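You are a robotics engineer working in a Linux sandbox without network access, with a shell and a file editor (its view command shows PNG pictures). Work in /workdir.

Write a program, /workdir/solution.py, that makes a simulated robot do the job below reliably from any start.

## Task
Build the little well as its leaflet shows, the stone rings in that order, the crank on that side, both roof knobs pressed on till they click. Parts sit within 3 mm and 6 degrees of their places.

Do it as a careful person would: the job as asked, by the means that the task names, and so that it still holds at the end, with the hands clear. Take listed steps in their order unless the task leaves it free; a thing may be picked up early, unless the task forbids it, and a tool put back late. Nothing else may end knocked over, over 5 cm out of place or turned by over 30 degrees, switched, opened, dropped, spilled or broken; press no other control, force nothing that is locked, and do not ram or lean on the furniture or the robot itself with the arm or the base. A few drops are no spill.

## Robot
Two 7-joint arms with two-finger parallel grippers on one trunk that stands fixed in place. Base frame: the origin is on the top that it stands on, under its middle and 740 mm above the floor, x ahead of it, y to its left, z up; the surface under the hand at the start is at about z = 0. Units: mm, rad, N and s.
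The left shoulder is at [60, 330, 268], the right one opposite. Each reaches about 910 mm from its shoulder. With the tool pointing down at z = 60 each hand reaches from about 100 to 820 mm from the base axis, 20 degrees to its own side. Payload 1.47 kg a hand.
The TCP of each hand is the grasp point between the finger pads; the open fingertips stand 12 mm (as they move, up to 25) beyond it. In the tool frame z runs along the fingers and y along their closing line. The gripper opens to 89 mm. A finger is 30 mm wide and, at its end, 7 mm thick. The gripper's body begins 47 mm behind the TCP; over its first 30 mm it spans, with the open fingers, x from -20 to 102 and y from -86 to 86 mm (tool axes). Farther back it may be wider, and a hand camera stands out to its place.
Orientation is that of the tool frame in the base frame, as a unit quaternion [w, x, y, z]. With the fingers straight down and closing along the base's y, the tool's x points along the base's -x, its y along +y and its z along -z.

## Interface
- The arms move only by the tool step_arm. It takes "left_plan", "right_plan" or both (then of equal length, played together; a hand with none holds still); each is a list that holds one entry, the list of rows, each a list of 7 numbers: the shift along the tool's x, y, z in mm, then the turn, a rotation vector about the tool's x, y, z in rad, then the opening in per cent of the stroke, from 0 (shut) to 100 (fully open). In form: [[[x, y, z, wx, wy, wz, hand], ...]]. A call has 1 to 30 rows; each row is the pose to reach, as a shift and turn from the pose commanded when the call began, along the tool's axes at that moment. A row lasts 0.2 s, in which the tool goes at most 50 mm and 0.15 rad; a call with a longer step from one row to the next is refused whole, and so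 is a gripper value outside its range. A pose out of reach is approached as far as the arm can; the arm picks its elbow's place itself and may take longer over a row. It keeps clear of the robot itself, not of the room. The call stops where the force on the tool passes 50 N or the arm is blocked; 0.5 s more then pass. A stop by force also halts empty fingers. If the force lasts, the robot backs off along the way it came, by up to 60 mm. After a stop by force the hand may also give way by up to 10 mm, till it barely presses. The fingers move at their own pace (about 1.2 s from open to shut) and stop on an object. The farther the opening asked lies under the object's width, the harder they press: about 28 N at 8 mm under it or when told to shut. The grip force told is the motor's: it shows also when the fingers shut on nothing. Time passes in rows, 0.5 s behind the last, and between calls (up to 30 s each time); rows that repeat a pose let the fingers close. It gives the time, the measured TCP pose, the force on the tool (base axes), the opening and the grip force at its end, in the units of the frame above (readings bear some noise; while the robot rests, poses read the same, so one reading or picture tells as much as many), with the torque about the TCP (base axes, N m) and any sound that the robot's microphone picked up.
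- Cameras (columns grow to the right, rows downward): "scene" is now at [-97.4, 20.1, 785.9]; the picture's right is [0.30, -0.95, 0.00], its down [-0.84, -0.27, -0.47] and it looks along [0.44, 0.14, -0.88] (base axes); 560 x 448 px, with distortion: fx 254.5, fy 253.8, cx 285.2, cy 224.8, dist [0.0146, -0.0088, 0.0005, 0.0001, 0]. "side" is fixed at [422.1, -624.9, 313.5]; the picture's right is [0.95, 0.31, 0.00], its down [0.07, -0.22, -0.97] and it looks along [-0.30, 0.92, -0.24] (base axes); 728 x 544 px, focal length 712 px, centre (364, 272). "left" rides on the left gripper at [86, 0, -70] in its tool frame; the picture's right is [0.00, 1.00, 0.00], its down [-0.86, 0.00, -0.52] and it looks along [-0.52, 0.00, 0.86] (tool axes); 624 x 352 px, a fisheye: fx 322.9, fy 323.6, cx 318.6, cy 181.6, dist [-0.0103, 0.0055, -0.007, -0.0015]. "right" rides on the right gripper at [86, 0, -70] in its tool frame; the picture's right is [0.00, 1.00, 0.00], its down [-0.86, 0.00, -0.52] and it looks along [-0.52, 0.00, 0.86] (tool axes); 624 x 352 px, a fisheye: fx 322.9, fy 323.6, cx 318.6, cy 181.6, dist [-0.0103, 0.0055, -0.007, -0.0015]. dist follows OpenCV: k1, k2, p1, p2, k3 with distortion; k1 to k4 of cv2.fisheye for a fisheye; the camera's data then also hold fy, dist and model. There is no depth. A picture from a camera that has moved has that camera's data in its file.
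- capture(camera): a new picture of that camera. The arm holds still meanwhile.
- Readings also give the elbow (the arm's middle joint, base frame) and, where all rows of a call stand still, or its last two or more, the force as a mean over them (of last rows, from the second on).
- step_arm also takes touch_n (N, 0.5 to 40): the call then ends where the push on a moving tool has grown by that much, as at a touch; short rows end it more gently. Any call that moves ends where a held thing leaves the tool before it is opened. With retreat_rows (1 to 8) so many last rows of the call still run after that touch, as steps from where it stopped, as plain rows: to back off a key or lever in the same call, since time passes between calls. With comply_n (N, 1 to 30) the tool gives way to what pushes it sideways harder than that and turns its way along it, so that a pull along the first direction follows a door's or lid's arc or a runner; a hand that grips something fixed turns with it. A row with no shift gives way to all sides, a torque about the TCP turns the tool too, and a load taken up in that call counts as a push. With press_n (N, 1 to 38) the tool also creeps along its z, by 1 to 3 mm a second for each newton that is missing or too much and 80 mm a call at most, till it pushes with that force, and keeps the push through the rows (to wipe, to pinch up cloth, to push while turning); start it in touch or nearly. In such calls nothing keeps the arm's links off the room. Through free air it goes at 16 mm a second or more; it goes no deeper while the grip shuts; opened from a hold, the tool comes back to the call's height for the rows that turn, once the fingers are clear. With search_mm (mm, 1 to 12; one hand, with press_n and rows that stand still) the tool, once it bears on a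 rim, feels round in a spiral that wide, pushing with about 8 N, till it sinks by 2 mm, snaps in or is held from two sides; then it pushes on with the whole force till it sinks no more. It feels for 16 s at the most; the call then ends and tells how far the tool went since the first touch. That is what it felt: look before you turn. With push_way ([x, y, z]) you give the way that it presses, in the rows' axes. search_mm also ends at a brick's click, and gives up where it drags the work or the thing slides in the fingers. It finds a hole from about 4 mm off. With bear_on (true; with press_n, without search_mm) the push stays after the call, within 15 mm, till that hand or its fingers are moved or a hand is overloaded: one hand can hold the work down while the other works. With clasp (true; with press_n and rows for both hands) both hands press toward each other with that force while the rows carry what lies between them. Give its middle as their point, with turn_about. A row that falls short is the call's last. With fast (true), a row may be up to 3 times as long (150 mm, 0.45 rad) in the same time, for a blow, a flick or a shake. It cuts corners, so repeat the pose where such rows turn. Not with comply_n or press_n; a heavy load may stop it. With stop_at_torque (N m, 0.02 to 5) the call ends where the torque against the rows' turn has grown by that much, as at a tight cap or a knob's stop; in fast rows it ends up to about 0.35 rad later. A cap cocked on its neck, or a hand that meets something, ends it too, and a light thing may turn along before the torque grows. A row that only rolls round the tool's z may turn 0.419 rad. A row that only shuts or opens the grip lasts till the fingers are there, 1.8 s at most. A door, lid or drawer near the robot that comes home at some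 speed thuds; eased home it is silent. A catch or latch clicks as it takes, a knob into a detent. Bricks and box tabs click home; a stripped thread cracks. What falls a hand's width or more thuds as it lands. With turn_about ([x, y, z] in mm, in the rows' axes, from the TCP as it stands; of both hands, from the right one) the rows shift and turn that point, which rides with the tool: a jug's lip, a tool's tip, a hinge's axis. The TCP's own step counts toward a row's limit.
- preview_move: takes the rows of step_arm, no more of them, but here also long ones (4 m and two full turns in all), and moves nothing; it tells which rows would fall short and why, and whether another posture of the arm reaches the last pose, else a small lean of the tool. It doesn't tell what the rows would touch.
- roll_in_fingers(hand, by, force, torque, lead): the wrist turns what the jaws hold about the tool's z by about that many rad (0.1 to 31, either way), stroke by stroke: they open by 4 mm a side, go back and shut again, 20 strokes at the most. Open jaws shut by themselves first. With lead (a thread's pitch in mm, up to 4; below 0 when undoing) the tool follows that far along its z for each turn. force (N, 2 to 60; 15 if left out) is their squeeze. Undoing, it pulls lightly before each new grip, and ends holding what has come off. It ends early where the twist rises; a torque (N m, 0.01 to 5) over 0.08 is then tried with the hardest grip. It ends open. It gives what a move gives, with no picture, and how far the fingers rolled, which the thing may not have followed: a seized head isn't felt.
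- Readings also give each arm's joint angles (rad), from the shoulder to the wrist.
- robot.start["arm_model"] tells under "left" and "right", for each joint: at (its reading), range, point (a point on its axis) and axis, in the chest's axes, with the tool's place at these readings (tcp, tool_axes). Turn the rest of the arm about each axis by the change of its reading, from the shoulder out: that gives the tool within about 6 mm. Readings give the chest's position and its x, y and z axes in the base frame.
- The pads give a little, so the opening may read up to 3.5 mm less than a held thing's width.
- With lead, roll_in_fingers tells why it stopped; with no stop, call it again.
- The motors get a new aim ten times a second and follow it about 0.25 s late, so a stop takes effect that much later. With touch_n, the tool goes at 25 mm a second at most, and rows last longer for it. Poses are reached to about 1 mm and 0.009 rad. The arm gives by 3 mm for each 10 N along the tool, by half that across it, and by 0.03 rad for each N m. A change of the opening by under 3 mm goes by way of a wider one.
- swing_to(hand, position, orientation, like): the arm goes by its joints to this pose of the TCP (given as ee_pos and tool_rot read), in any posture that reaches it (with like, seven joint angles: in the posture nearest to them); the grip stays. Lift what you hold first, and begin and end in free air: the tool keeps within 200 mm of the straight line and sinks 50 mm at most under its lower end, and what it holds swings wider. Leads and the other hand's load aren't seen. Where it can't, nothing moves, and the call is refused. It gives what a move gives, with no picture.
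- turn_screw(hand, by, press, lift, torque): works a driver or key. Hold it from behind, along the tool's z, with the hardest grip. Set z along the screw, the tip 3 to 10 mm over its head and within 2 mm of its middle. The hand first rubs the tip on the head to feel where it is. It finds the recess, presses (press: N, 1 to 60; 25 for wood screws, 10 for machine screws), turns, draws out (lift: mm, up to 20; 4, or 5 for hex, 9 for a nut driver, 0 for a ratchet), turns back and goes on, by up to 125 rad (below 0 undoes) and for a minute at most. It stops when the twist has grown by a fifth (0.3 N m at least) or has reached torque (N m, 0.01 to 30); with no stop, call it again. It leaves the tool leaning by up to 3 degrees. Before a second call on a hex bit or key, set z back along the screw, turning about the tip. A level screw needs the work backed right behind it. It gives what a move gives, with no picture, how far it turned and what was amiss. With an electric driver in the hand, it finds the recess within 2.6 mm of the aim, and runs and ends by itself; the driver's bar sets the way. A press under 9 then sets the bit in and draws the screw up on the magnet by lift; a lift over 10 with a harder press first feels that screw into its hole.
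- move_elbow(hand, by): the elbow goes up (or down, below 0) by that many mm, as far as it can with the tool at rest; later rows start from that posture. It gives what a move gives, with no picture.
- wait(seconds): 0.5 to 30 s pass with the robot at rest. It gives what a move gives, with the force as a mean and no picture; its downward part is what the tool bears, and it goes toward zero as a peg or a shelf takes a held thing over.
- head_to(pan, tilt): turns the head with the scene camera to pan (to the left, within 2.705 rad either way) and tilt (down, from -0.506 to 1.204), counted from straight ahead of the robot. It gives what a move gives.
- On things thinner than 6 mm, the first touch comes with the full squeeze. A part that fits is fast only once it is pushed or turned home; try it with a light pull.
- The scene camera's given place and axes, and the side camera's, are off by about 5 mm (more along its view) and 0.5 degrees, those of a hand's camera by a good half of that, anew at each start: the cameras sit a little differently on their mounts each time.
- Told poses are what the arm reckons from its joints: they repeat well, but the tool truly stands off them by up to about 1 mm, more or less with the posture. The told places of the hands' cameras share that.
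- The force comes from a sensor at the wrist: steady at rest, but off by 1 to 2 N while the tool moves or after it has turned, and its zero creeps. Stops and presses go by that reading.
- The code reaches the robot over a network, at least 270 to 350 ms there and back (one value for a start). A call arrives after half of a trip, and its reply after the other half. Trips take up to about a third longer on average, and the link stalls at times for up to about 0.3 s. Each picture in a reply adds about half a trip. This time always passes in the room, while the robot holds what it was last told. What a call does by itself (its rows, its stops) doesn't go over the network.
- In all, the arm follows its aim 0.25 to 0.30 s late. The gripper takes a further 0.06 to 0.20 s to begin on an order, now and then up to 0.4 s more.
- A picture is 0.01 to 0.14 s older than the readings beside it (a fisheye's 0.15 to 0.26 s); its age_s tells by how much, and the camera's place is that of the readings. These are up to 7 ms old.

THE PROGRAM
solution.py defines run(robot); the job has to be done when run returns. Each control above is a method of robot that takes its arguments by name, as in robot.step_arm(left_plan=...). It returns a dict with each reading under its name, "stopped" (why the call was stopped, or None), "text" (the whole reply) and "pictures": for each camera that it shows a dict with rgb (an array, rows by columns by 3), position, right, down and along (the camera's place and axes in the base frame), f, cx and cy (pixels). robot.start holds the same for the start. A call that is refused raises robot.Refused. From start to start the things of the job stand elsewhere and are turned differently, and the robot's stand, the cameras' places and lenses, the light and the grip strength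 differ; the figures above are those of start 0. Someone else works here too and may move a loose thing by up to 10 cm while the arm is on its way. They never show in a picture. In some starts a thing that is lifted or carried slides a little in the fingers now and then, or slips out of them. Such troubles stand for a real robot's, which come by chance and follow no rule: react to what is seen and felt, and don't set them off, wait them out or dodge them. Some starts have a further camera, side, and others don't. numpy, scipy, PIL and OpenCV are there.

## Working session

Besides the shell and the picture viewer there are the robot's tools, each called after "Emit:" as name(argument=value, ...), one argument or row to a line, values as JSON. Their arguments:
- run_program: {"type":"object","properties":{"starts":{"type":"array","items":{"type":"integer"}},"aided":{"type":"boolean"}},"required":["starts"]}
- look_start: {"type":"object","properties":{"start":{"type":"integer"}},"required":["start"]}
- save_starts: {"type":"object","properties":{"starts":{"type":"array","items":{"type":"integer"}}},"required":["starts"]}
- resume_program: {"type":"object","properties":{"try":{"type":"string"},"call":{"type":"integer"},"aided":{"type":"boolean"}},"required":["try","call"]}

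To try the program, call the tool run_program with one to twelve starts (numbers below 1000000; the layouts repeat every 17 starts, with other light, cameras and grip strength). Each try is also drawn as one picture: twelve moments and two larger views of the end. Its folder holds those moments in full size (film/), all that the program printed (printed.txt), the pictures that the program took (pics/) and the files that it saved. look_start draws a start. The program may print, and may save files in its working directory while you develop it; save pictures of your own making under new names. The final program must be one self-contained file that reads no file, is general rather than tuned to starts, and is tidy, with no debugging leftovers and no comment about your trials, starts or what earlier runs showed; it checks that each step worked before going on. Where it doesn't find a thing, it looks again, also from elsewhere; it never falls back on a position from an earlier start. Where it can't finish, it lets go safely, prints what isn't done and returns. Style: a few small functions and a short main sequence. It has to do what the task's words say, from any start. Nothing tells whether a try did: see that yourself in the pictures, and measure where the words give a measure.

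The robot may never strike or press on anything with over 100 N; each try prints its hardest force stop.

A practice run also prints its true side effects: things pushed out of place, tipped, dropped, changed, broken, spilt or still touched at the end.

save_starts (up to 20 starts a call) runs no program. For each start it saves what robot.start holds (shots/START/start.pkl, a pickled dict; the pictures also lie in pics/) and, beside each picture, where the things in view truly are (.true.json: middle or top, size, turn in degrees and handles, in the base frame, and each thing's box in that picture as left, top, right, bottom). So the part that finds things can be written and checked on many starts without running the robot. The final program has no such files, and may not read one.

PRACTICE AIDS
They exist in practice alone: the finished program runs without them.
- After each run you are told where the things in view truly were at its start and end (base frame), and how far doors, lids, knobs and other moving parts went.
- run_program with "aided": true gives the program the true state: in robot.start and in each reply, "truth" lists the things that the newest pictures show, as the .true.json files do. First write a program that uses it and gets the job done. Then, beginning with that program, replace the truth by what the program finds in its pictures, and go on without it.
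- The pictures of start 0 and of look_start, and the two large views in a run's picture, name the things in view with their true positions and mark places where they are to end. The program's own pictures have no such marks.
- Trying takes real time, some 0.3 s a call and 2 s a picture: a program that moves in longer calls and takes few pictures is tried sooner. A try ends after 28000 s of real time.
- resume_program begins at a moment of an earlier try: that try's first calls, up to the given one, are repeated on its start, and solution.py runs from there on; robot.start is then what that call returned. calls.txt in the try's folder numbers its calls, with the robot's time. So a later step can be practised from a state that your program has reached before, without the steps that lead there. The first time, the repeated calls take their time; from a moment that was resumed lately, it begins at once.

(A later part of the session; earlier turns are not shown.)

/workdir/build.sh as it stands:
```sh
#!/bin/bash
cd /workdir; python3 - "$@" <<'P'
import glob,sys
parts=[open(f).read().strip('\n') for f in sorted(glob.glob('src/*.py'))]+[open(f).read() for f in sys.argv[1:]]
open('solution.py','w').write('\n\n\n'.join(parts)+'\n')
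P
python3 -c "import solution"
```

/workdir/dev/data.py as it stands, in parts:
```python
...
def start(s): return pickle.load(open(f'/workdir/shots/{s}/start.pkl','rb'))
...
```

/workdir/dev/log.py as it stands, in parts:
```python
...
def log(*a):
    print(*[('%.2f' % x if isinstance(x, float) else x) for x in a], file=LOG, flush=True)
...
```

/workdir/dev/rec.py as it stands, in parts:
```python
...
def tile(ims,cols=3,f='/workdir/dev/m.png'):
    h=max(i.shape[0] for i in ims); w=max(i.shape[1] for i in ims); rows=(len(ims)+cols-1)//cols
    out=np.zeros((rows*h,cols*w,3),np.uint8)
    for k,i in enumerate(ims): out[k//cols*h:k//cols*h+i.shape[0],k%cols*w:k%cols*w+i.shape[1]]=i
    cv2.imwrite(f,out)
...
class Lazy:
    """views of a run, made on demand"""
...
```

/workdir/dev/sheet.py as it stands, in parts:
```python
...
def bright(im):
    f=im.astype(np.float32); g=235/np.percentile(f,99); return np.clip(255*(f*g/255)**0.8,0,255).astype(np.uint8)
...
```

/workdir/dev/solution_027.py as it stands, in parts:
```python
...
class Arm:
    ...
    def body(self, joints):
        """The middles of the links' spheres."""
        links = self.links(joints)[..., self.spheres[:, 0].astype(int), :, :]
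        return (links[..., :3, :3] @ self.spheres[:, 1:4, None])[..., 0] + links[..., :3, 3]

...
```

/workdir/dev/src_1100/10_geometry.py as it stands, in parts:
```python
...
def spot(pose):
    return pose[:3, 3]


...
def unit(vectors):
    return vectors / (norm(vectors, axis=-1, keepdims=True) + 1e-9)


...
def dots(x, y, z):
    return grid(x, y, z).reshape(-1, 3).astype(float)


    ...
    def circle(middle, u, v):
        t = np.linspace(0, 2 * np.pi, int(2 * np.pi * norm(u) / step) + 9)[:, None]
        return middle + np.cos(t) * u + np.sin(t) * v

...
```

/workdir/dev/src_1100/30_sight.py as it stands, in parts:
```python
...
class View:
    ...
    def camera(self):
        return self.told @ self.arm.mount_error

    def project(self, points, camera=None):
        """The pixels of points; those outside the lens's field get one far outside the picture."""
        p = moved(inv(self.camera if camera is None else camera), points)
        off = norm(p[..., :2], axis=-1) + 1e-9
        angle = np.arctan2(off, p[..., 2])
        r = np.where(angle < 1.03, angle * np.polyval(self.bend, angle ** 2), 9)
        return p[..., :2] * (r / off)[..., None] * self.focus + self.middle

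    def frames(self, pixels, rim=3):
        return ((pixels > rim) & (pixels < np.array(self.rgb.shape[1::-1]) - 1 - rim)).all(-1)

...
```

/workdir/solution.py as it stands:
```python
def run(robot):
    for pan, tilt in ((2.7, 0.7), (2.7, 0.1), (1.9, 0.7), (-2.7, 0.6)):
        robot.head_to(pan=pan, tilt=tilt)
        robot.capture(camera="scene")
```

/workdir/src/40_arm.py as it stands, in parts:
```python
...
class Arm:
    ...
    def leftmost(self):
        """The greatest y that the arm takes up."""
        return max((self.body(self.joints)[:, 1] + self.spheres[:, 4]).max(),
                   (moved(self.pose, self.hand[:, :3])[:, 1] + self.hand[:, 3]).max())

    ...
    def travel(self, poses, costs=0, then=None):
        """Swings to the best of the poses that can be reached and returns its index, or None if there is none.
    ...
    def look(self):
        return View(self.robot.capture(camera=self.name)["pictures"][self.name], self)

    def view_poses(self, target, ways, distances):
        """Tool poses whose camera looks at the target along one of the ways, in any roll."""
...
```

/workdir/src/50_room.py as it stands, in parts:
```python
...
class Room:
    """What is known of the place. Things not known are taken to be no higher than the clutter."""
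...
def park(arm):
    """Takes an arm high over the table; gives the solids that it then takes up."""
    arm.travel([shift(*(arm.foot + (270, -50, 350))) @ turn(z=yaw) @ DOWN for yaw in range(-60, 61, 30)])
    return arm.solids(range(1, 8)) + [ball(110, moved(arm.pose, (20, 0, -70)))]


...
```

Emit:
run_program(
  starts=[151,134,119,103,147,116],
  aided=true,
)

```text
start 151: the program crashed; ended at 0 s after 1 calls; force stops 0; side effects: none; picture: runs/029_start151/film.png
truly, at the start (base frame, mm): grey stone ring middle [270.0, -13.0, 6.0], turned -82.0 degrees; cream stone ring middle [343.0, 54.0, 6.0], turned -93.0 degrees; grey stone ring middle [127.0, 45.0, 6.0], turned -46.0 degrees; red stone ring middle [139.0, 147.0, 6.0], turned -90.0 degrees; well post middle [274.0, 363.0, 84.0], turned -172.0 degrees; well post middle [333.0, 372.0, 84.0], turned -172.0 degrees; windlass middle [411.0, 226.0, 6.0], turned -118.0 degrees; tie beam middle [491.0, 205.0, 5.0], turned 90.0 degrees; well roof middle [511.0, 467.0, 18.0], turned 20.0 degrees; toy pail middle [282.0, 79.0, 17.0], turned -19.0 degrees; roof knob middle [163.0, 320.0, 9.0], turned 5.0 degrees; roof knob middle [138.0, -18.0, 9.0], turned -150.0 degrees; well leaflet middle [622.0, 172.0, 133.0], turned -91.0 degrees; post block middle [305.0, 361.0, 12.0], turned 98.0 degrees; burner cap middle [456.0, -185.0, 7.0], turned 90.0 degrees; well base middle [286.0, 200.0, 30.0], turned -90.0 degrees
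truly, at the end (base frame, mm): grey stone ring middle [270.0, -13.0, 6.0], turned -82.0 degrees; cream stone ring middle [343.0, 54.0, 6.0], turned -93.0 degrees; grey stone ring middle [127.0, 45.0, 6.0], turned -46.0 degrees; red stone ring middle [139.0, 147.0, 6.0], turned -90.0 degrees; well post middle [274.0, 363.0, 84.0], turned -172.0 degrees; well post middle [333.0, 372.0, 84.0], turned -172.0 degrees; windlass middle [411.0, 226.0, 6.0], turned -118.0 degrees; tie beam middle [491.0, 205.0, 5.0], turned 90.0 degrees; well roof middle [511.0, 467.0, 18.0], turned 20.0 degrees; toy pail middle [282.0, 79.0, 17.0], turned -19.0 degrees; roof knob middle [163.0, 320.0, 9.0], turned 5.0 degrees; roof knob middle [138.0, -18.0, 9.0], turned -150.0 degrees; well leaflet middle [622.0, 172.0, 133.0], turned -91.0 degrees; post block middle [305.0, 361.0, 12.0], turned 98.0 degrees; burner cap middle [456.0, -185.0, 7.0], turned 90.0 degrees; well base middle [286.0, 200.0, 30.0], turned -90.0 degrees
Traceback (most recent call last):
  File "solution.py", line 3, in run
    robot.head_to(pan=pan, tilt=tilt)
    ~~~~~~~~~~~~~^^^^^^^^^^^^^^^^^^^^
Refused: no such method

start 134: the program crashed; ended at 0 s after 1 calls; force stops 0; side effects: none; picture: runs/029_start134/film.png
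truly, at the start (base frame, mm): grey stone ring middle [270.0, -13.0, 6.0], turned -81.0 degrees; cream stone ring middle [343.0, 54.0, 6.0], turned -93.0 degrees; grey stone ring middle [127.0, 45.0, 6.0], turned -46.0 degrees; red stone ring middle [139.0, 147.0, 6.0], turned -90.0 degrees; well post middle [274.0, 363.0, 84.0], turned -172.0 degrees; well post middle [333.0, 372.0, 84.0], turned -172.0 degrees; windlass middle [411.0, 226.0, 6.0], turned -118.0 degrees; tie beam middle [491.0, 205.0, 5.0], turned 90.0 degrees; well roof middle [511.0, 467.0, 18.0], turned 20.0 degrees; toy pail middle [282.0, 79.0, 17.0], turned -19.0 degrees; roof knob middle [163.0, 320.0, 9.0], turned 5.0 degrees; roof knob middle [138.0, -18.0, 9.0], turned -150.0 degrees; post block middle [304.0, 361.0, 12.0], turned 98.0 degrees; well leaflet middle [622.0, 172.0, 133.0], turned -91.0 degrees; burner cap middle [456.0, -185.0, 7.0], turned 90.0 degrees; burner crown middle [456.0, -275.0, 11.0], turned -20.0 degrees
truly, at the end (base frame, mm): grey stone ring middle [270.0, -13.0, 6.0], turned -81.0 degrees; cream stone ring middle [343.0, 54.0, 6.0], turned -93.0 degrees; grey stone ring middle [127.0, 45.0, 6.0], turned -46.0 degrees; red stone ring middle [139.0, 147.0, 6.0], turned -90.0 degrees; well post middle [274.0, 363.0, 84.0], turned -172.0 degrees; well post middle [333.0, 372.0, 84.0], turned -172.0 degrees; windlass middle [411.0, 226.0, 6.0], turned -118.0 degrees; tie beam middle [491.0, 205.0, 5.0], turned 90.0 degrees; well roof middle [511.0, 467.0, 18.0], turned 20.0 degrees; toy pail middle [282.0, 79.0, 17.0], turned -19.0 degrees; roof knob middle [163.0, 320.0, 9.0], turned 5.0 degrees; roof knob middle [138.0, -18.0, 9.0], turned -150.0 degrees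; post block middle [304.0, 361.0, 12.0], turned 98.0 degrees; well leaflet middle [622.0, 172.0, 133.0], turned -91.0 degrees; burner cap middle [456.0, -185.0, 7.0], turned 90.0 degrees; burner crown middle [456.0, -275.0, 11.0], turned -20.0 degrees
Traceback (most recent call last):
  File "solution.py", line 3, in run
    robot.head_to(pan=pan, tilt=tilt)
    ~~~~~~~~~~~~~^^^^^^^^^^^^^^^^^^^^
Refused: no such method

start 119: the program crashed; ended at 0 s after 1 calls; force stops 0; side effects: none; picture: runs/029_start119/film.png
truly, at the start (base frame, mm): grey stone ring middle [373.0, -25.0, 6.0], turned 173.0 degrees; cream stone ring middle [78.0, 188.0, 6.0], turned -173.0 degrees; grey stone ring middle [67.0, 102.0, 6.0], turned -135.0 degrees; red stone ring middle [233.0, -111.0, 6.0], turned 171.0 degrees; well post middle [196.0, 310.0, 84.0], turned 178.0 degrees; well post middle [256.0, 308.0, 84.0], turned 178.0 degrees; windlass middle [357.0, 243.0, 6.0], turned -116.0 degrees; tie beam middle [433.0, 152.0, 5.0], turned 91.0 degrees; well roof middle [274.0, 395.0, 18.0], turned 168.0 degrees; toy pail middle [178.0, -6.0, 17.0], turned -168.0 degrees; roof knob middle [114.0, -41.0, 9.0], turned 174.0 degrees; roof knob middle [392.0, 129.0, 9.0], turned 166.0 degrees; burner cap middle [406.0, -235.0, 7.0], turned 90.0 degrees; well leaflet middle [574.0, 79.0, 133.0], turned -93.0 degrees; burner crown middle [406.0, -325.0, 11.0], turned -20.0 degrees; pan support middle [251.0, -275.0, 25.0], turned 92.0 degrees
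truly, at the end (base frame, mm): grey stone ring middle [373.0, -25.0, 6.0], turned 173.0 degrees; cream stone ring middle [78.0, 188.0, 6.0], turned -173.0 degrees; grey stone ring middle [67.0, 102.0, 6.0], turned -135.0 degrees; red stone ring middle [233.0, -111.0, 6.0], turned 171.0 degrees; well post middle [196.0, 310.0, 84.0], turned 178.0 degrees; well post middle [256.0, 308.0, 84.0], turned 178.0 degrees; windlass middle [357.0, 243.0, 6.0], turned -116.0 degrees; tie beam middle [433.0, 152.0, 5.0], turned 91.0 degrees; well roof middle [274.0, 395.0, 18.0], turned 168.0 degrees; toy pail middle [178.0, -6.0, 17.0], turned -168.0 degrees; roof knob middle [114.0, -41.0, 9.0], turned 174.0 degrees; roof knob middle [392.0, 129.0, 9.0], turned 166.0 degrees; burner cap middle [406.0, -235.0, 7.0], turned 90.0 degrees; well leaflet middle [574.0, 79.0, 133.0], turned -93.0 degrees; burner crown middle [406.0, -325.0, 11.0], turned -20.0 degrees; pan support middle [251.0, -275.0, 25.0], turned 92.0 degrees
Traceback (most recent call last):
  File "solution.py", line 3, in run
    robot.head_to(pan=pan, tilt=tilt)
    ~~~~~~~~~~~~~^^^^^^^^^^^^^^^^^^^^
Refused: no such method

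start 103: the program crashed; ended at 0 s after 1 calls; force stops 0; side effects: none; picture: runs/029_start103/film.png
truly, at the start (base frame, mm): grey stone ring middle [269.0, 329.0, 6.0], turned 140.0 degrees; cream stone ring middle [81.0, 432.0, 6.0], turned -8.0 degrees; grey stone ring middle [398.0, 460.0, 6.0], turned -7.0 degrees; red stone ring middle [126.0, 646.0, 6.0], turned -107.0 degrees; well post middle [271.0, 723.0, 84.0], turned 176.0 degrees; well post middle [331.0, 719.0, 84.0], turned 176.0 degrees; windlass middle [429.0, 578.0, 6.0], turned -62.0 degrees; tie beam middle [257.0, 842.0, 5.0], turned 13.0 degrees; well roof middle [419.0, 812.0, 18.0], turned 8.0 degrees; toy pail middle [384.0, 322.0, 17.0], turned -105.0 degrees; roof knob middle [431.0, 704.0, 9.0], turned 125.0 degrees; roof knob middle [500.0, 475.0, 9.0], turned 139.0 degrees; gas ring middle [346.0, -40.0, 42.0], turned -90.0 degrees; burner crown middle [456.0, 125.0, 11.0], turned -20.0 degrees; pan support middle [301.0, 175.0, 25.0], turned 92.0 degrees; gas ring leaflet middle [630.0, -40.0, 133.0], turned -90.0 degrees
truly, at the end (base frame, mm): grey stone ring middle [269.0, 329.0, 6.0], turned 140.0 degrees; cream stone ring middle [81.0, 432.0, 6.0], turned -8.0 degrees; grey stone ring middle [398.0, 460.0, 6.0], turned -7.0 degrees; red stone ring middle [126.0, 646.0, 6.0], turned -107.0 degrees; well post middle [271.0, 723.0, 84.0], turned 176.0 degrees; well post middle [331.0, 719.0, 84.0], turned 176.0 degrees; windlass middle [429.0, 578.0, 6.0], turned -62.0 degrees; tie beam middle [257.0, 842.0, 5.0], turned 13.0 degrees; well roof middle [419.0, 812.0, 18.0], turned 8.0 degrees; toy pail middle [384.0, 322.0, 17.0], turned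 -105.0 degrees; roof knob middle [431.0, 704.0, 9.0], turned 125.0 degrees; roof knob middle [500.0, 475.0, 9.0], turned 139.0 degrees; gas ring middle [346.0, -40.0, 42.0], turned -90.0 degrees; burner crown middle [456.0, 125.0, 11.0], turned -20.0 degrees; pan support middle [301.0, 175.0, 25.0], turned 92.0 degrees; gas ring leaflet middle [630.0, -40.0, 133.0], turned -90.0 degrees
Traceback (most recent call last):
  File "solution.py", line 3, in run
    robot.head_to(pan=pan, tilt=tilt)
    ~~~~~~~~~~~~~^^^^^^^^^^^^^^^^^^^^
Refused: no such method

start 147: the program crashed; ended at 0 s after 1 calls; force stops 0; side effects: none; picture: runs/029_start147/film.png
truly, at the start (base frame, mm): grey stone ring middle [359.0, -66.0, 6.0], turned -22.0 degrees; cream stone ring middle [160.0, 195.0, 6.0], turned -56.0 degrees; grey stone ring middle [335.0, 54.0, 6.0], turned 84.0 degrees; red stone ring middle [38.0, 93.0, 6.0], turned -11.0 degrees; well post middle [237.0, 330.0, 84.0], turned -176.0 degrees; well post middle [297.0, 334.0, 84.0], turned -176.0 degrees; windlass middle [432.0, 212.0, 6.0], turned -60.0 degrees; tie beam middle [436.0, 310.0, 5.0], turned 176.0 degrees; well roof middle [222.0, 428.0, 18.0], turned -17.0 degrees; toy pail middle [242.0, 15.0, 17.0], turned -59.0 degrees; roof knob middle [191.0, 98.0, 9.0], turned 128.0 degrees; roof knob middle [401.0, 18.0, 9.0], turned -67.0 degrees; burner cap middle [456.0, -185.0, 7.0], turned 90.0 degrees; well leaflet middle [638.0, 188.0, 133.0], turned -89.0 degrees; post block middle [267.0, 326.0, 12.0], turned 94.0 degrees; burner crown middle [456.0, -275.0, 11.0], turned -20.0 degrees
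truly, at the end (base frame, mm): grey stone ring middle [359.0, -66.0, 6.0], turned -22.0 degrees; cream stone ring middle [160.0, 195.0, 6.0], turned -56.0 degrees; grey stone ring middle [335.0, 54.0, 6.0], turned 84.0 degrees; red stone ring middle [38.0, 93.0, 6.0], turned -11.0 degrees; well post middle [237.0, 330.0, 84.0], turned -176.0 degrees; well post middle [297.0, 334.0, 84.0], turned -176.0 degrees; windlass middle [432.0, 212.0, 6.0], turned -60.0 degrees; tie beam middle [436.0, 310.0, 5.0], turned 176.0 degrees; well roof middle [222.0, 428.0, 18.0], turned -17.0 degrees; toy pail middle [242.0, 15.0, 17.0], turned -59.0 degrees; roof knob middle [191.0, 98.0, 9.0], turned 128.0 degrees; roof knob middle [401.0, 18.0, 9.0], turned -67.0 degrees; burner cap middle [456.0, -185.0, 7.0], turned 90.0 degrees; well leaflet middle [638.0, 188.0, 133.0], turned -89.0 degrees; post block middle [267.0, 326.0, 12.0], turned 94.0 degrees; burner crown middle [456.0, -275.0, 11.0], turned -20.0 degrees
Traceback (most recent call last):
  File "solution.py", line 3, in run
    robot.head_to(pan=pan, tilt=tilt)
    ~~~~~~~~~~~~~^^^^^^^^^^^^^^^^^^^^
Refused: no such method

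start 116: the program crashed; ended at 0 s after 1 calls; force stops 0; side effects: none; picture: runs/029_start116/film.png
truly, at the start (base frame, mm): grey stone ring middle [465.0, 32.0, 6.0], turned -82.0 degrees; cream stone ring middle [136.0, 255.0, 6.0], turned -91.0 degrees; grey stone ring middle [130.0, 29.0, 6.0], turned -55.0 degrees; red stone ring middle [244.0, 94.0, 6.0], turned -176.0 degrees; well post middle [207.0, 385.0, 84.0], turned -149.0 degrees; well post middle [259.0, 416.0, 84.0], turned -149.0 degrees; windlass middle [466.0, 278.0, 6.0], turned -85.0 degrees; tie beam middle [480.0, 495.0, 5.0], turned 73.0 degrees; well roof middle [378.0, 485.0, 18.0], turned -100.0 degrees; toy pail middle [406.0, 90.0, 17.0], turned 100.0 degrees; roof knob middle [278.0, -7.0, 9.0], turned 48.0 degrees; roof knob middle [410.0, 194.0, 9.0], turned 89.0 degrees; well leaflet middle [631.0, 231.0, 133.0], turned -91.0 degrees; burner cap middle [456.0, -135.0, 7.0], turned 90.0 degrees; pan support middle [301.0, -175.0, 25.0], turned 92.0 degrees; post block middle [236.0, 395.0, 12.0], turned 121.0 degrees
truly, at the end (base frame, mm): grey stone ring middle [465.0, 32.0, 6.0], turned -82.0 degrees; cream stone ring middle [136.0, 255.0, 6.0], turned -91.0 degrees; grey stone ring middle [130.0, 29.0, 6.0], turned -55.0 degrees; red stone ring middle [244.0, 94.0, 6.0], turned -176.0 degrees; well post middle [207.0, 385.0, 84.0], turned -149.0 degrees; well post middle [259.0, 416.0, 84.0], turned -149.0 degrees; windlass middle [466.0, 278.0, 6.0], turned -85.0 degrees; tie beam middle [480.0, 495.0, 5.0], turned 73.0 degrees; well roof middle [378.0, 485.0, 18.0], turned -100.0 degrees; toy pail middle [406.0, 90.0, 17.0], turned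 100.0 degrees; roof knob middle [278.0, -7.0, 9.0], turned 48.0 degrees; roof knob middle [410.0, 194.0, 9.0], turned 89.0 degrees; well leaflet middle [631.0, 231.0, 133.0], turned -91.0 degrees; burner cap middle [456.0, -135.0, 7.0], turned 90.0 degrees; pan support middle [301.0, -175.0, 25.0], turned 92.0 degrees; post block middle [236.0, 395.0, 12.0], turned 121.0 degrees
Traceback (most recent call last):
  File "solution.py", line 3, in run
    robot.head_to(pan=pan, tilt=tilt)
    ~~~~~~~~~~~~~^^^^^^^^^^^^^^^^^^^^
Refused: no such method
```

```bash
cd /workdir; grep -l "forearm\|upper arm\|elbow leant" runs/*/log.txt runs/*/printed.txt 2>/dev/null; for f in $(grep -l "forearm" runs/*/log.txt); do echo == $f; grep -n -B4 -A4 "forearm" $f | cut -c1-250 | head -40; done
```

```text
runs/022_start49/log.txt
runs/026_start134/log.txt
runs/026_start97/log.txt
runs/027_start151/log.txt
runs/004_start16/printed.txt
runs/022_start49/printed.txt
runs/026_start134/printed.txt
runs/027_start151/printed.txt
== runs/022_start49/log.txt
81-    truth-mine in tool [-11.27   0.95  -0.33] yaw 180.57 tilt 0
82-hold firm 0.39 [0.35 0.1  0.14] slid 0.41 [0.24 0.29 0.16] 
83-base 0.62 0.57 [-0.39 -0.63  0.14  0.04]
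84-insert [0. 0.] short -0.52 of 18 foot [ 0.06 -0.09]
85:  TEXT the left forearm leant on something, up to 30 N
86:  STOP step_arm stopped in row 3 (left hand): the arm was blocked (forearm on something outside); the commanded pose is now the measured one opening 25.80
87:TROUBLE a move was stopped: stopped in row 3 (left hand): the arm was blocked (forearm on something outside); the commanded pose is now the measured one 396.60 [305.4 321.9 203.5]
88:  TEXT the left forearm leant on something, up to 9 N
89:  TEXT the left forearm leant on something, up to 22 N
90:  TEXT the left forearm leant on something, up to 21 N
91:  TEXT the left forearm leant on something, up to 19 N
92-look post 0.33 [ 0.93  0.62 -0.05] other 0.17 62.99
93-between 0.52 0.62 [-1.77 -0.12 -0.24] hold [  0.11  -0.31 -89.59]
94-shut 12.20
95-hold firm 0.50 [-1.25  1.36  0.5 ] slid 0.41 [-1.02  5.38  0.93] 
== runs/026_start134/log.txt
178-hold roof cost 22.14 ready True lean 32.00 [-3.76  0.   57.62]
179-look roof 0.32 [-0.91 -0.63 -0.03] other 0.32 [509.6  468.09   0.     0.     0.    18.53]
180-between 0.42 of 0.57 0.95 [ 0.9   0.03 -0.02] hold [ -5.17 -31.72 -18.04]
181-shut 14.00 spin 0.00
182:  TEXT the left forearm leant on something, up to 43 N
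183:  STOP step_arm stopped in row 1 (left hand): the arm was blocked (forearm on something outside); the commanded pose is now the measured one opening 14.00
184:TROUBLE a move was stopped: stopped in row 1 (left hand): the arm was blocked (forearm on something outside); the commanded pose is now the measured one 735.40 [506.6 464.6  58.9]
185:  TEXT the left forearm leant on something, up to 6 N
186-    truth-mine in tool [0.54 0.59 0.85] yaw -0.14 tilt 0
187-hold firm 0.49 [0.36 0.73 0.28] slid 0.48 [0.15 0.63 0.14] 
188-TROUBLE found no clear way 737.50 [506.4 465.1 131.1]
189-    truth-mine in tool [ 0.11 -0.17  0.5 ] yaw -0.06 tilt 0
== runs/026_start97/log.txt
172-    truth well post [374. -38.   6.] -134.00 90
173-offer post 100.16 post 0.05
174-hold post cost 79.85 ready False lean 31.96 [ 0.   21.72 72.24]
175-look post 0.33 [ 0.32  0.02 -0.  ] other 0.34 [ 398.74  -98.18    3.2    27.83 -109.66 -112.8 ]
176:  TEXT the left forearm leant on something, up to 54 N
177:  STOP step_arm stopped in row 15 (left hand): the arm was blocked (forearm on something outside); the commanded pose is now the measured one opening 26.00
178-TROUBLE touched something on the way to the post 777.00 [364.7 -34.2  46.7]
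179-hunch post 0 0.35 [ 399.09  -98.27    3.77   31.69 -110.52 -114.71]
180-above 0.31 [ 399.77  -99.21    5.48   27.12 -110.73 -110.89]
181-examined 4 views [(np.float64(0.36), 89), (np.float64(0.22), 90), (np.float64(0.18), 90), (np.float64(0.05), 0), (np.float64(0.05), 0)]
--
184-    truth well post [374. -38.   6.] -144.00 90
185-offer post 120.11 post 0.06
186-hold post cost 79.85 ready False lean 31.99 [ 0.   21.73 72.23]
187-look post 0.36 [ 0.09  0.   -0.  ] other 0.37 [ 399.35  -98.22    4.92   28.3  -110.56 -111.75]
188:  TEXT the left forearm leant on something, up to 82 N
189:  STOP step_arm stopped in row 14 (left hand): the arm was blocked (forearm on something outside); the commanded pose is now the measured one opening 26.00
190-TROUBLE touched something on the way to the post 913.10 [367.  -37.4  46.8]
191-hunch post 0 0.37 [ 399.35  -98.22    4.92   28.3  -110.56 -111.75]
192-above 0.30 [ 400.65 -101.92    5.92   27.46 -111.23 -110.4 ]
193-examined 4 views [(np.float64(0.36), 89), (np.float64(0.22), 90), (np.float64(0.18), 90), (np.float64(0.04), 0), (np.float64(0.04), 0)]
--
196-    truth well post [373. -38.   6.] -144.00 90
197-offer post 124.99 post 0.06
198-hold post cost 127.74 ready False lean 55.91 [ 0.   24.84 62.69]
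199-look post 0.34 [-0.31 -0.01  0.  ] other 0.38 [ 398.83  -97.16    2.05   32.14 -110.43 -114.57]
200:  TEXT the left forearm leant on something, up to 52 N
201:  STOP step_arm stopped in row 15 (left hand): the arm was blocked (forearm on something outside); the commanded pose is now the measured one opening 26.00
202-TROUBLE touched something on the way to the post 1106.50 [377.7 -53.2  41.8]
203:  TEXT the left forearm leant on something, up to 9 N
204-hunch post 0 0.41 [ 401.7  -102.29    3.62   32.32 -111.83 -113.11]
205-above 0.39 [ 405.4  -109.04    6.55   30.61 -112.09 -111.14]
206-examined 4 views [(np.float64(0.45), 89), (np.float64(0.28), 90), (np.float64(0.22), 90), (np.float64(0.05), 0), (np.float64(0.05), 0)]
207-find post [True] 0 0.45 [ 405.47 -109.3     5.77   31.85 -111.33 -112.85]
== runs/027_start151/log.txt
1:  TEXT the left forearm leant on something, up to 58 N
2:  STOP swing_to stopped (left hand): the arm was blocked (forearm on something outside); the commanded pose is now the measured one opening 88.80
3:FAILED a swing went astray: stopped (left hand): the arm was blocked (forearm on something outside); the commanded pose is now the measured one
4-END 11.20 0.73
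```

```bash
cd /workdir/dev; export OMP_NUM_THREADS=1 OPENBLAS_NUM_THREADS=1; cp solution_027.py ../solution.py; cat > z2.py <<'P'
from rec import *
for d in sorted(glob.glob('../runs/02[4-7]_start*'),key=lambda d:int(d.split('start')[-1])%17):
    if not os.path.exists(d+'/all.pks'): continue
    try: L=Lazy(d.split('/')[-1])
    except Exception as e: print(d,e); continue
    if not len(L): continue
    J=np.array([r['left_joint angles'] for r in L.rd]); B=L.arm.body(J); x=B[...,0]-L.arm.spheres[:,4]; k=np.unravel_index(x.argmin(),x.shape)
    print(d[8:],int(d.split('start')[-1])%17,'rearmost %.0f'%x.min(),B[k],'pct',np.percentile(x.min(1),[2,5,10,25]))
L=Lazy('027_start152'); j=np.array([-0.19,-1.65,0.16,2.79,0.24,1.46,-0.12]); print(np.c_[L.arm.spheres[:,0],L.arm.body(j),L.arm.spheres[:,4]])
P
python3 z2.py
```

```text
025_start68 0 rearmost -264 [-215.85  338.12  405.32] pct [-224.92 -218.03 -213.36 -164.73]
026_start85 0 rearmost -259 [-207.17  316.54  392.54] pct [-209.35 -168.69 -153.06  -70.13]
027_start136 0 rearmost -266 [-218.14  343.84  400.16] pct [-249.28 -241.03 -225.58 -180.54]
026_start86 1 rearmost -196 [-147.56  276.39  489.23] pct [-144.7  -117.86  -99.02  -59.31]
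025_start69 1 rearmost -162 [-114.34  270.66  514.96] pct [-132.81 -125.18 -103.33  -67.5 ]
027_start137 1 rearmost -167 [-119.05  279.43  513.54] pct [-159.82 -136.61 -111.84  -80.93]
027_start138 2 rearmost -238 [-186.33  378.91  422.7 ] pct [-213.8  -194.37 -172.94 -157.08]
025_start70 2 rearmost -216 [-163.99  329.87  459.88] pct [-198.68 -180.3  -158.54  -98.56]
026_start87 2 rearmost -262 [-210.45  283.57  376.01] pct [-239.89 -192.95 -150.85 -108.45]
025_start71 3 rearmost -186 [-133.63  324.28  490.2 ] pct [-180.62  -68.26  -53.24  -52.66]
026_start89 4 rearmost -255 [-202.88  360.27  398.74] pct [-215.71 -201.09 -186.42 -149.72]
027_start140 4 rearmost -246 [-194.    368.37  413.32] pct [-234.2  -215.15 -188.68 -143.16]
025_start72 4 rearmost -237 [-189.26  373.34  443.91] pct [-212.25 -198.43 -169.41 -149.26]
027_start141 5 rearmost -251 [-198.52  366.39  405.44] pct [-207.86 -198.35 -183.02 -130.22]
025_start73 5 rearmost -210 [-157.73  271.88  458.38] pct [-204.79 -182.33 -131.89  -82.02]
026_start90 5 rearmost -222 [-170.34  370.82  447.75] pct [-209.76 -191.6  -177.09 -135.21]
024_start57 6 rearmost -257 [-204.85  277.88  386.89] pct [-253.05 -230.58 -222.23 -196.57]
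026_start92 7 rearmost -258 [-206.45  307.46  392.83] pct [-238.79 -234.52 -204.99 -147.23]
027_start143 7 rearmost -277 [-224.81  303.3   340.56] pct [-253.2  -242.19 -230.36 -161.71]
025_start75 7 rearmost -182 [-130.12  315.3   493.13] pct [-181.27 -179.04 -157.21  -95.93]
025_start76 8 rearmost -251 [-199.25  363.1   404.68] pct [-184.82 -158.91 -155.61 -131.05]
026_start94 9 rearmost -264 [-216.2   344.4   403.77] pct [-226.53 -224.21 -217.47 -162.49]
025_start77 9 rearmost -267 [-219.3   337.18  397.89] pct [-244.45 -220.15 -217.92 -175.81]
025_start78 10 rearmost -260 [-207.53  339.46  392.27] pct [-222.25 -203.91 -176.81 -151.03]
026_start96 11 rearmost -260 [-207.82  344.4   390.9 ] pct [-231.4  -199.77 -178.19 -121.98]
027_start147 11 rearmost -160 [-108.36  367.15  507.36] pct [-154.33 -149.83 -136.24 -118.74]
027_start148 12 rearmost -252 [-200.24  362.9   402.79] pct [-232.77 -211.64 -174.81 -147.9 ]
025_start80 12 rearmost -232 [-183.74  351.97  455.2 ] pct [-231.51 -224.29 -215.34 -127.04]
026_start97 12 rearmost -258 [-205.69  323.77  395.89] pct [-212.61 -190.48 -171.42 -136.95]
026_start98 13 rearmost -249 [-196.85  372.1   406.97] pct [-236.   -223.6  -200.72 -153.28]
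027_start149 13 rearmost -251 [-199.47  366.45  403.66] pct [-246.66 -197.24 -191.71 -151.66]
027_start150 14 rearmost -243 [-195.47  382.08  431.91] pct [-231.25 -222.42 -190.56 -144.58]
026_start99 14 rearmost -234 [-186.34  321.74  452.61] pct [-158.84 -152.62 -142.48 -101.7 ]
025_start83 15 rearmost -250 [-198.14  364.42  406.54] pct [-238.47 -207.72 -180.83 -149.79]
026_start134 15 rearmost -251 [-198.74  361.86  406.04] pct [-237.59 -193.73 -175.7  -107.08]
027_start152 16 rearmost -264 [-211.66  343.73  382.12] pct [-242.27 -235.45 -217.65 -183.42]
[[   1.     59.77  329.82  170.     50.  ]
 [   1.     58.82  334.73  218.5    50.  ]
 [   1.     57.88  339.64  267.     50.  ]
 [   2.     74.2   261.32  268.26   52.  ]
 [   2.     26.23  252.07  264.39   52.  ]
 [   2.    -21.73  242.82  260.51   52.  ]
 [   2.    -34.98  311.56  260.54   48.  ]
 [   2.    -71.69  304.48  257.57   48.  ]
 [   2.   -108.4   297.4   254.61   48.  ]
 [   3.   -108.4   297.41  254.61   52.  ]
 [   3.   -167.06  277.81  268.74   52.  ]
 [   3.   -225.72  258.22  282.88   52.  ]
 [   4.   -245.78  337.76  308.59   48.  ]
 [   4.   -213.4   336.13  359.29   48.  ]
 [   4.   -181.01  334.49  409.99   48.  ]
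 [   4.   -169.89  259.7   407.08   45.  ]
 [   4.   -133.77  264.43  423.61   45.  ]
 [   4.    -97.66  269.16  440.13   45.  ]
 [   5.    -43.48  276.28  464.93   40.  ]
 [   5.      5.85  255.06  487.84   40.  ]
 [   5.     55.17  233.84  510.75   40.  ]
 [   6.     48.96  298.49  507.8    44.  ]
 [   6.     81.82  298.05  527.52   44.  ]
 [   6.    114.68  297.61  547.23   44.  ]
 [   6.    133.72  297.71  515.51   43.  ]
 [   6.    151.73  297.8   485.5    43.  ]
 [   6.    169.74  297.89  455.48   43.  ]]
```

```bash
cd /workdir; cat > dev/probe_back.py <<'P'
def run(robot):
    room = Room()
    arm = Arm(robot, "left", room)
    room.wall = 13 + arm.leftmost()
    room.idle_arm = park(Arm(robot, "right", room)) + [box((-900, -215), (-900, 1500), (0, 1500))]
    for target in ((-300, 200, 200), (-300, -50, 100)):
        ways = [unit(np.array([-1, y, z])) for y in (0, 0.2, 0.4, -0.2) for z in (-0.4, -0.6, -0.9)]
        k = arm.travel(arm.view_poses(np.array(target), ways, (550, 650, 750)))
        log(k, arm.joints, spot(arm.pose))
        arm.look()
P
./build.sh dev/log.py dev/probe_back.py
```

```text
(no output)
```

Emit:
run_program(
  starts=[151,119,103],
  aided=true,
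)

```text
start 151: the program ran to its end; ended at 10 s after 6 calls; force stops 0; side effects: none; picture: runs/030_start151/film.png
truly, at the start (base frame, mm): grey stone ring middle [270.0, -13.0, 6.0], turned -82.0 degrees; cream stone ring middle [343.0, 54.0, 6.0], turned -93.0 degrees; grey stone ring middle [127.0, 45.0, 6.0], turned -46.0 degrees; red stone ring middle [139.0, 147.0, 6.0], turned -90.0 degrees; well post middle [274.0, 363.0, 84.0], turned -172.0 degrees; well post middle [333.0, 372.0, 84.0], turned -172.0 degrees; windlass middle [411.0, 226.0, 6.0], turned -118.0 degrees; tie beam middle [491.0, 205.0, 5.0], turned 90.0 degrees; well roof middle [511.0, 467.0, 18.0], turned 20.0 degrees; toy pail middle [282.0, 79.0, 17.0], turned -19.0 degrees; roof knob middle [163.0, 320.0, 9.0], turned 5.0 degrees; roof knob middle [138.0, -18.0, 9.0], turned -150.0 degrees; well leaflet middle [622.0, 172.0, 133.0], turned -91.0 degrees; post block middle [305.0, 361.0, 12.0], turned 98.0 degrees; burner cap middle [456.0, -185.0, 7.0], turned 90.0 degrees; well base middle [286.0, 200.0, 30.0], turned -90.0 degrees
truly, at the end (base frame, mm): grey stone ring middle [270.0, -13.0, 6.0], turned -82.0 degrees; cream stone ring middle [343.0, 54.0, 6.0], turned -93.0 degrees; grey stone ring middle [127.0, 45.0, 6.0], turned -46.0 degrees; red stone ring middle [139.0, 147.0, 6.0], turned -90.0 degrees; well post middle [274.0, 363.0, 84.0], turned -172.0 degrees; well post middle [333.0, 372.0, 84.0], turned -172.0 degrees; windlass middle [411.0, 226.0, 6.0], turned -118.0 degrees; tie beam middle [491.0, 205.0, 5.0], turned 90.0 degrees; well roof middle [511.0, 467.0, 18.0], turned 20.0 degrees; toy pail middle [282.0,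 79.0, 17.0], turned -19.0 degrees; roof knob middle [163.0, 320.0, 9.0], turned 5.0 degrees; roof knob middle [138.0, -18.0, 9.0], turned -150.0 degrees; gas ring middle [346.0, -440.0, 42.0], turned -90.0 degrees; pan support middle [301.0, -225.0, 25.0], turned 92.0 degrees; burner crown middle [456.0, -275.0, 11.0], turned -20.0 degrees; gas ring leaflet middle [630.0, -440.0, 133.0], turned -90.0 degrees

start 119: the program ran to its end; ended at 12 s after 7 calls; force stops 0; side effects: none; picture: runs/030_start119/film.png
truly, at the start (base frame, mm): grey stone ring middle [373.0, -25.0, 6.0], turned 173.0 degrees; cream stone ring middle [78.0, 188.0, 6.0], turned -173.0 degrees; grey stone ring middle [67.0, 102.0, 6.0], turned -135.0 degrees; red stone ring middle [233.0, -111.0, 6.0], turned 171.0 degrees; well post middle [196.0, 310.0, 84.0], turned 178.0 degrees; well post middle [256.0, 308.0, 84.0], turned 178.0 degrees; windlass middle [357.0, 243.0, 6.0], turned -116.0 degrees; tie beam middle [433.0, 152.0, 5.0], turned 91.0 degrees; well roof middle [274.0, 395.0, 18.0], turned 168.0 degrees; toy pail middle [178.0, -6.0, 17.0], turned -168.0 degrees; roof knob middle [114.0, -41.0, 9.0], turned 174.0 degrees; roof knob middle [392.0, 129.0, 9.0], turned 166.0 degrees; burner cap middle [406.0, -235.0, 7.0], turned 90.0 degrees; well leaflet middle [574.0, 79.0, 133.0], turned -93.0 degrees; burner crown middle [406.0, -325.0, 11.0], turned -20.0 degrees; pan support middle [251.0, -275.0, 25.0], turned 92.0 degrees
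truly, at the end (base frame, mm): grey stone ring middle [373.0, -25.0, 6.0], turned 173.0 degrees; cream stone ring middle [78.0, 188.0, 6.0], turned -173.0 degrees; grey stone ring middle [67.0, 102.0, 6.0], turned -135.0 degrees; red stone ring middle [233.0, -111.0, 6.0], turned 171.0 degrees; well post middle [196.0, 310.0, 84.0], turned 178.0 degrees; well post middle [256.0, 308.0, 84.0], turned 178.0 degrees; windlass middle [357.0, 243.0, 6.0], turned -116.0 degrees; tie beam middle [433.0, 152.0, 5.0], turned 91.0 degrees; well roof middle [274.0, 395.0, 18.0], turned 168.0 degrees; toy pail middle [178.0, -6.0, 17.0], turned -168.0 degrees; roof knob middle [114.0, -41.0, 9.0], turned 174.0 degrees; roof knob middle [392.0, 129.0, 9.0], turned 166.0 degrees; gas ring middle [296.0, -490.0, 42.0], turned -90.0 degrees; well base middle [236.0, 150.0, 30.0], turned -90.0 degrees; burner crown middle [406.0, -325.0, 11.0], turned -20.0 degrees; pan support middle [251.0, -275.0, 25.0], turned 92.0 degrees

start 103: the program ran to its end; ended at 9 s after 5 calls; force stops 0; side effects: none; picture: runs/030_start103/film.png
truly, at the start (base frame, mm): grey stone ring middle [269.0, 329.0, 6.0], turned 140.0 degrees; cream stone ring middle [81.0, 432.0, 6.0], turned -8.0 degrees; grey stone ring middle [398.0, 460.0, 6.0], turned -7.0 degrees; red stone ring middle [126.0, 646.0, 6.0], turned -107.0 degrees; well post middle [271.0, 723.0, 84.0], turned 176.0 degrees; well post middle [331.0, 719.0, 84.0], turned 176.0 degrees; windlass middle [429.0, 578.0, 6.0], turned -62.0 degrees; tie beam middle [257.0, 842.0, 5.0], turned 13.0 degrees; well roof middle [419.0, 812.0, 18.0], turned 8.0 degrees; toy pail middle [384.0, 322.0, 17.0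], turned -105.0 degrees; roof knob middle [431.0, 704.0, 9.0], turned 125.0 degrees; roof knob middle [500.0, 475.0, 9.0], turned 139.0 degrees; gas ring middle [346.0, -40.0, 42.0], turned -90.0 degrees; burner crown middle [456.0, 125.0, 11.0], turned -20.0 degrees; pan support middle [301.0, 175.0, 25.0], turned 92.0 degrees; gas ring leaflet middle [630.0, -40.0, 133.0], turned -90.0 degrees
truly, at the end (base frame, mm): grey stone ring middle [269.0, 329.0, 6.0], turned 140.0 degrees; cream stone ring middle [81.0, 432.0, 6.0], turned -8.0 degrees; grey stone ring middle [398.0, 460.0, 6.0], turned -7.0 degrees; red stone ring middle [126.0, 646.0, 6.0], turned -107.0 degrees; well post middle [271.0, 723.0, 84.0], turned 176.0 degrees; well post middle [331.0, 719.0, 84.0], turned 176.0 degrees; windlass middle [429.0, 578.0, 6.0], turned -62.0 degrees; tie beam middle [257.0, 842.0, 5.0], turned 13.0 degrees; well roof middle [419.0, 812.0, 18.0], turned 8.0 degrees; toy pail middle [384.0, 322.0, 17.0], turned -105.0 degrees; roof knob middle [431.0, 704.0, 9.0], turned 125.0 degrees; roof knob middle [500.0, 475.0, 9.0], turned 139.0 degrees; tall peg middle [370.0, -443.0, 62.0], turned 90.0 degrees; tall peg middle [282.0, -443.0, 62.0], turned 90.0 degrees; short peg middle [326.0, -443.0, 41.0], turned 90.0 degrees; short peg middle [414.0, -443.0, 41.0], turned 90.0 degrees
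```

```bash
cd /workdir/dev; cat > z3.py <<'P'
from rec import *
ims=[]
for r in ('030_start151','030_start119','030_start103'):
    L=Lazy(r)
    for k in range(len(L)):
        v=L[k]; im=bright(v.pic['rgb'][...,::-1].copy())
        for x,c in ((-200,(0,255,0)),(-300,(0,0,255)),(-400,(255,0,0))):
            for z in (0,-740):
                p=dots([x],np.arange(-600,1000,20),[z]); px=v.project(p)
                for a in px[v.frames(px)]: cv2.circle(im,tuple(int(t) for t in a),1,c,-1)
        print(r,spot(v.camera),v.camera[:3,2]); ims.append(im)
tile(ims,2)
P
python3 z3.py
```

```text
030_start151 [165.5 294.  480.4] [-0.84 -0.17 -0.51]
030_start151 [251.2  62.2 429.7] [-0.84 -0.17 -0.51]
030_start119 [295.1 319.3 438.5] [-0.91 -0.18 -0.36]
030_start119 [295.   70.8 337.4] [-0.91 -0.18 -0.37]
030_start103 [294.2 320.5 438.6] [-0.91 -0.18 -0.36]
030_start103 [385.7  90.3 373.8] [-0.91 -0.18 -0.37]
```

View /workdir/dev/m.png

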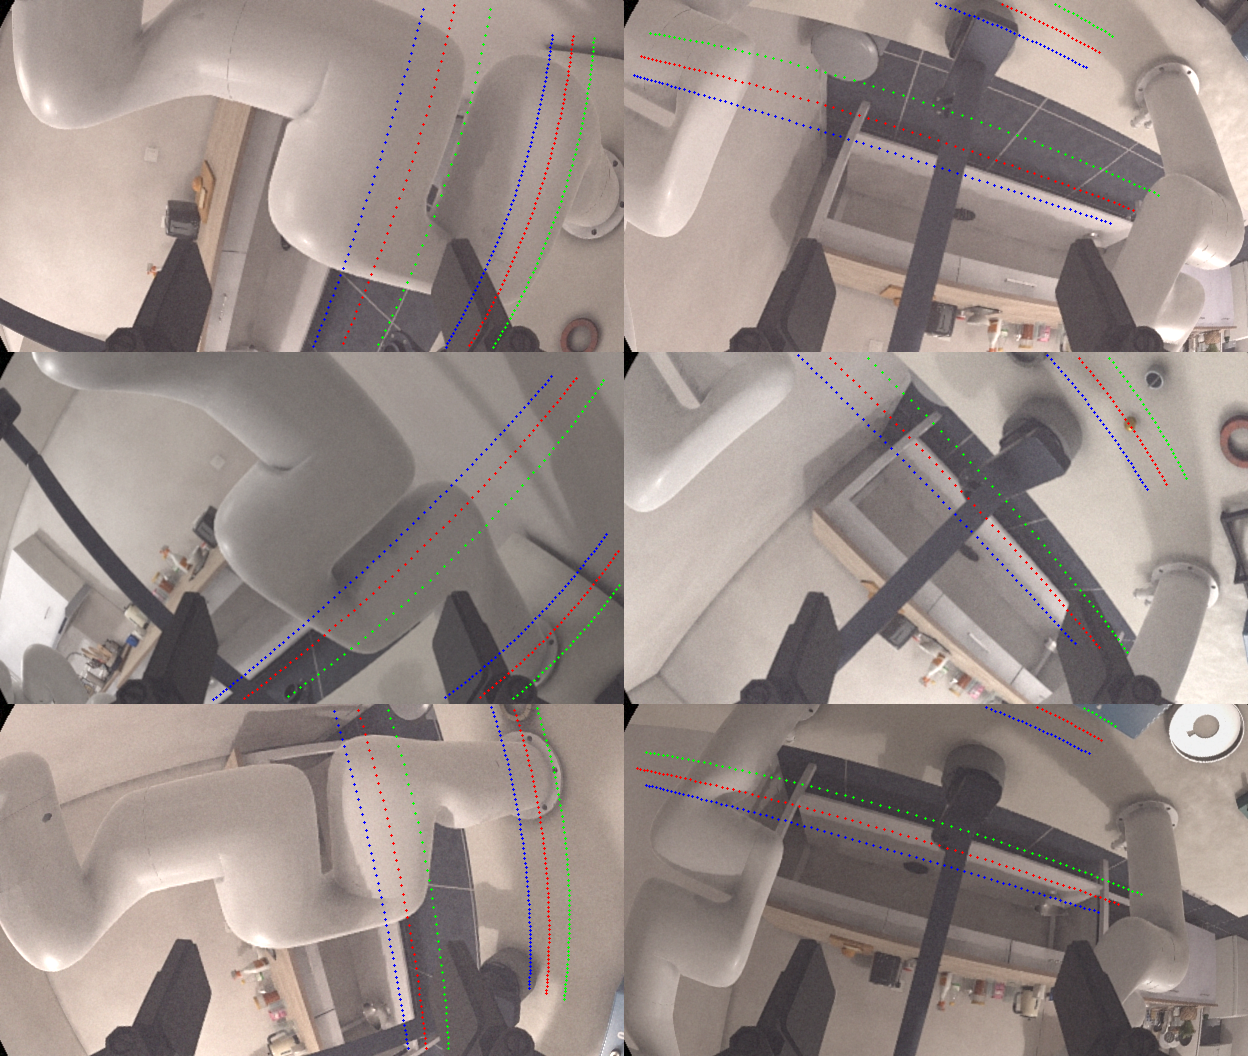

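```bash
cd /workdir; cat > solution.py <<'P'
def run(robot):
    print(robot.start["text"])
    robot.capture(camera="scene")
    robot.capture(camera="side")
    robot.capture(camera="right")
P
```

```text
(no output)
```

Emit:
resume_program(
  try="027_start151",
  call=2,
  aided=true,
)

```text
start 151: the program ran to its end; ended at 10 s after 3 calls; force stops 0; side effects: none; picture: runs/031_start151/film.png
truly, at the start (base frame, mm): grey stone ring middle [270.0, -13.0, 6.0], turned -82.0 degrees; cream stone ring middle [343.0, 54.0, 6.0], turned -93.0 degrees; grey stone ring middle [127.0, 45.0, 6.0], turned -46.0 degrees; red stone ring middle [139.0, 147.0, 6.0], turned -90.0 degrees; well post middle [274.0, 363.0, 84.0], turned -172.0 degrees; well post middle [333.0, 372.0, 84.0], turned -172.0 degrees; windlass middle [411.0, 226.0, 6.0], turned -118.0 degrees; tie beam middle [491.0, 205.0, 5.0], turned 90.0 degrees; well roof middle [511.0, 467.0, 18.0], turned 20.0 degrees; toy pail middle [282.0, 79.0, 17.0], turned -19.0 degrees; roof knob middle [163.0, 320.0, 9.0], turned 5.0 degrees; roof knob middle [138.0, -18.0, 9.0], turned -150.0 degrees; well leaflet middle [622.0, 172.0, 133.0], turned -91.0 degrees; post block middle [305.0, 361.0, 12.0], turned 98.0 degrees; burner cap middle [456.0, -185.0, 7.0], turned 90.0 degrees; well base middle [286.0, 200.0, 30.0], turned -90.0 degrees
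truly, at the end (base frame, mm): grey stone ring middle [270.0, -13.0, 6.0], turned -82.0 degrees; cream stone ring middle [343.0, 54.0, 6.0], turned -93.0 degrees; grey stone ring middle [127.0, 45.0, 6.0], turned -46.0 degrees; red stone ring middle [139.0, 147.0, 6.0], turned -90.0 degrees; well post middle [274.0, 363.0, 84.0], turned -172.0 degrees; well post middle [333.0, 372.0, 84.0], turned -172.0 degrees; windlass middle [411.0, 226.0, 6.0], turned -118.0 degrees; tie beam middle [491.0, 205.0, 5.0], turned 90.0 degrees; well roof middle [511.0, 467.0, 18.0], turned 20.0 degrees; toy pail middle [282.0, 79.0, 17.0], turned -19.0 degrees; roof knob middle [163.0, 320.0, 9.0], turned 5.0 degrees; roof knob middle [138.0, -18.0, 9.0], turned -150.0 degrees; gas ring middle [346.0, -440.0, 42.0], turned -90.0 degrees; post block middle [305.0, 361.0, 12.0], turned 98.0 degrees; well base middle [286.0, 200.0, 30.0], turned -90.0 degrees; pan support middle [301.0, -225.0, 25.0], turned 92.0 degrees
clock: 8.1
left_ee_pos: [243.9, 300.5, 335.0]
left_tool_rot: [-0.009, 0.964, 0.009, 0.266]
left_ft_force: [3.3, -1.5, -6.6]
left_ft_torque: [0.23, -0.1, 0.09]
left_gripper_width: 88.8
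left_gripper_force: 0.0
left_joint angles: [0.278, -1.588, 0.059, 2.794, -0.11, 1.424, 0.298]
left_elbow: [-223.9, 407.0, 314.9]
right_ee_pos: [330.3, -379.1, 349.7]
right_tool_rot: [0.0, 0.5, 0.866, 0.002]
right_ft_force: [0.1, 0.3, -0.9]
right_ft_torque: [-0.05, 0.03, 0.0]
right_gripper_width: 88.8
right_gripper_force: 0.0
right_joint angles: [-0.003, -0.695, -0.117, 2.283, -0.072, 1.548, -2.187]
right_elbow: [-88.0, -336.0, 525.8]
the left forearm leant on something, up to 58 N
chest position: [-0.0, 0.1, 267.9]
chest axes: [[1.0, 0.0, 0.0], [0.0, 1.0, 0.0], [0.0, 0.0, 1.0]]
hardest press of base, trunk or arm so far: 58 N
stops so far: 1
stopped (left hand): the arm was blocked (forearm on something outside); the commanded pose is now the measured one
```

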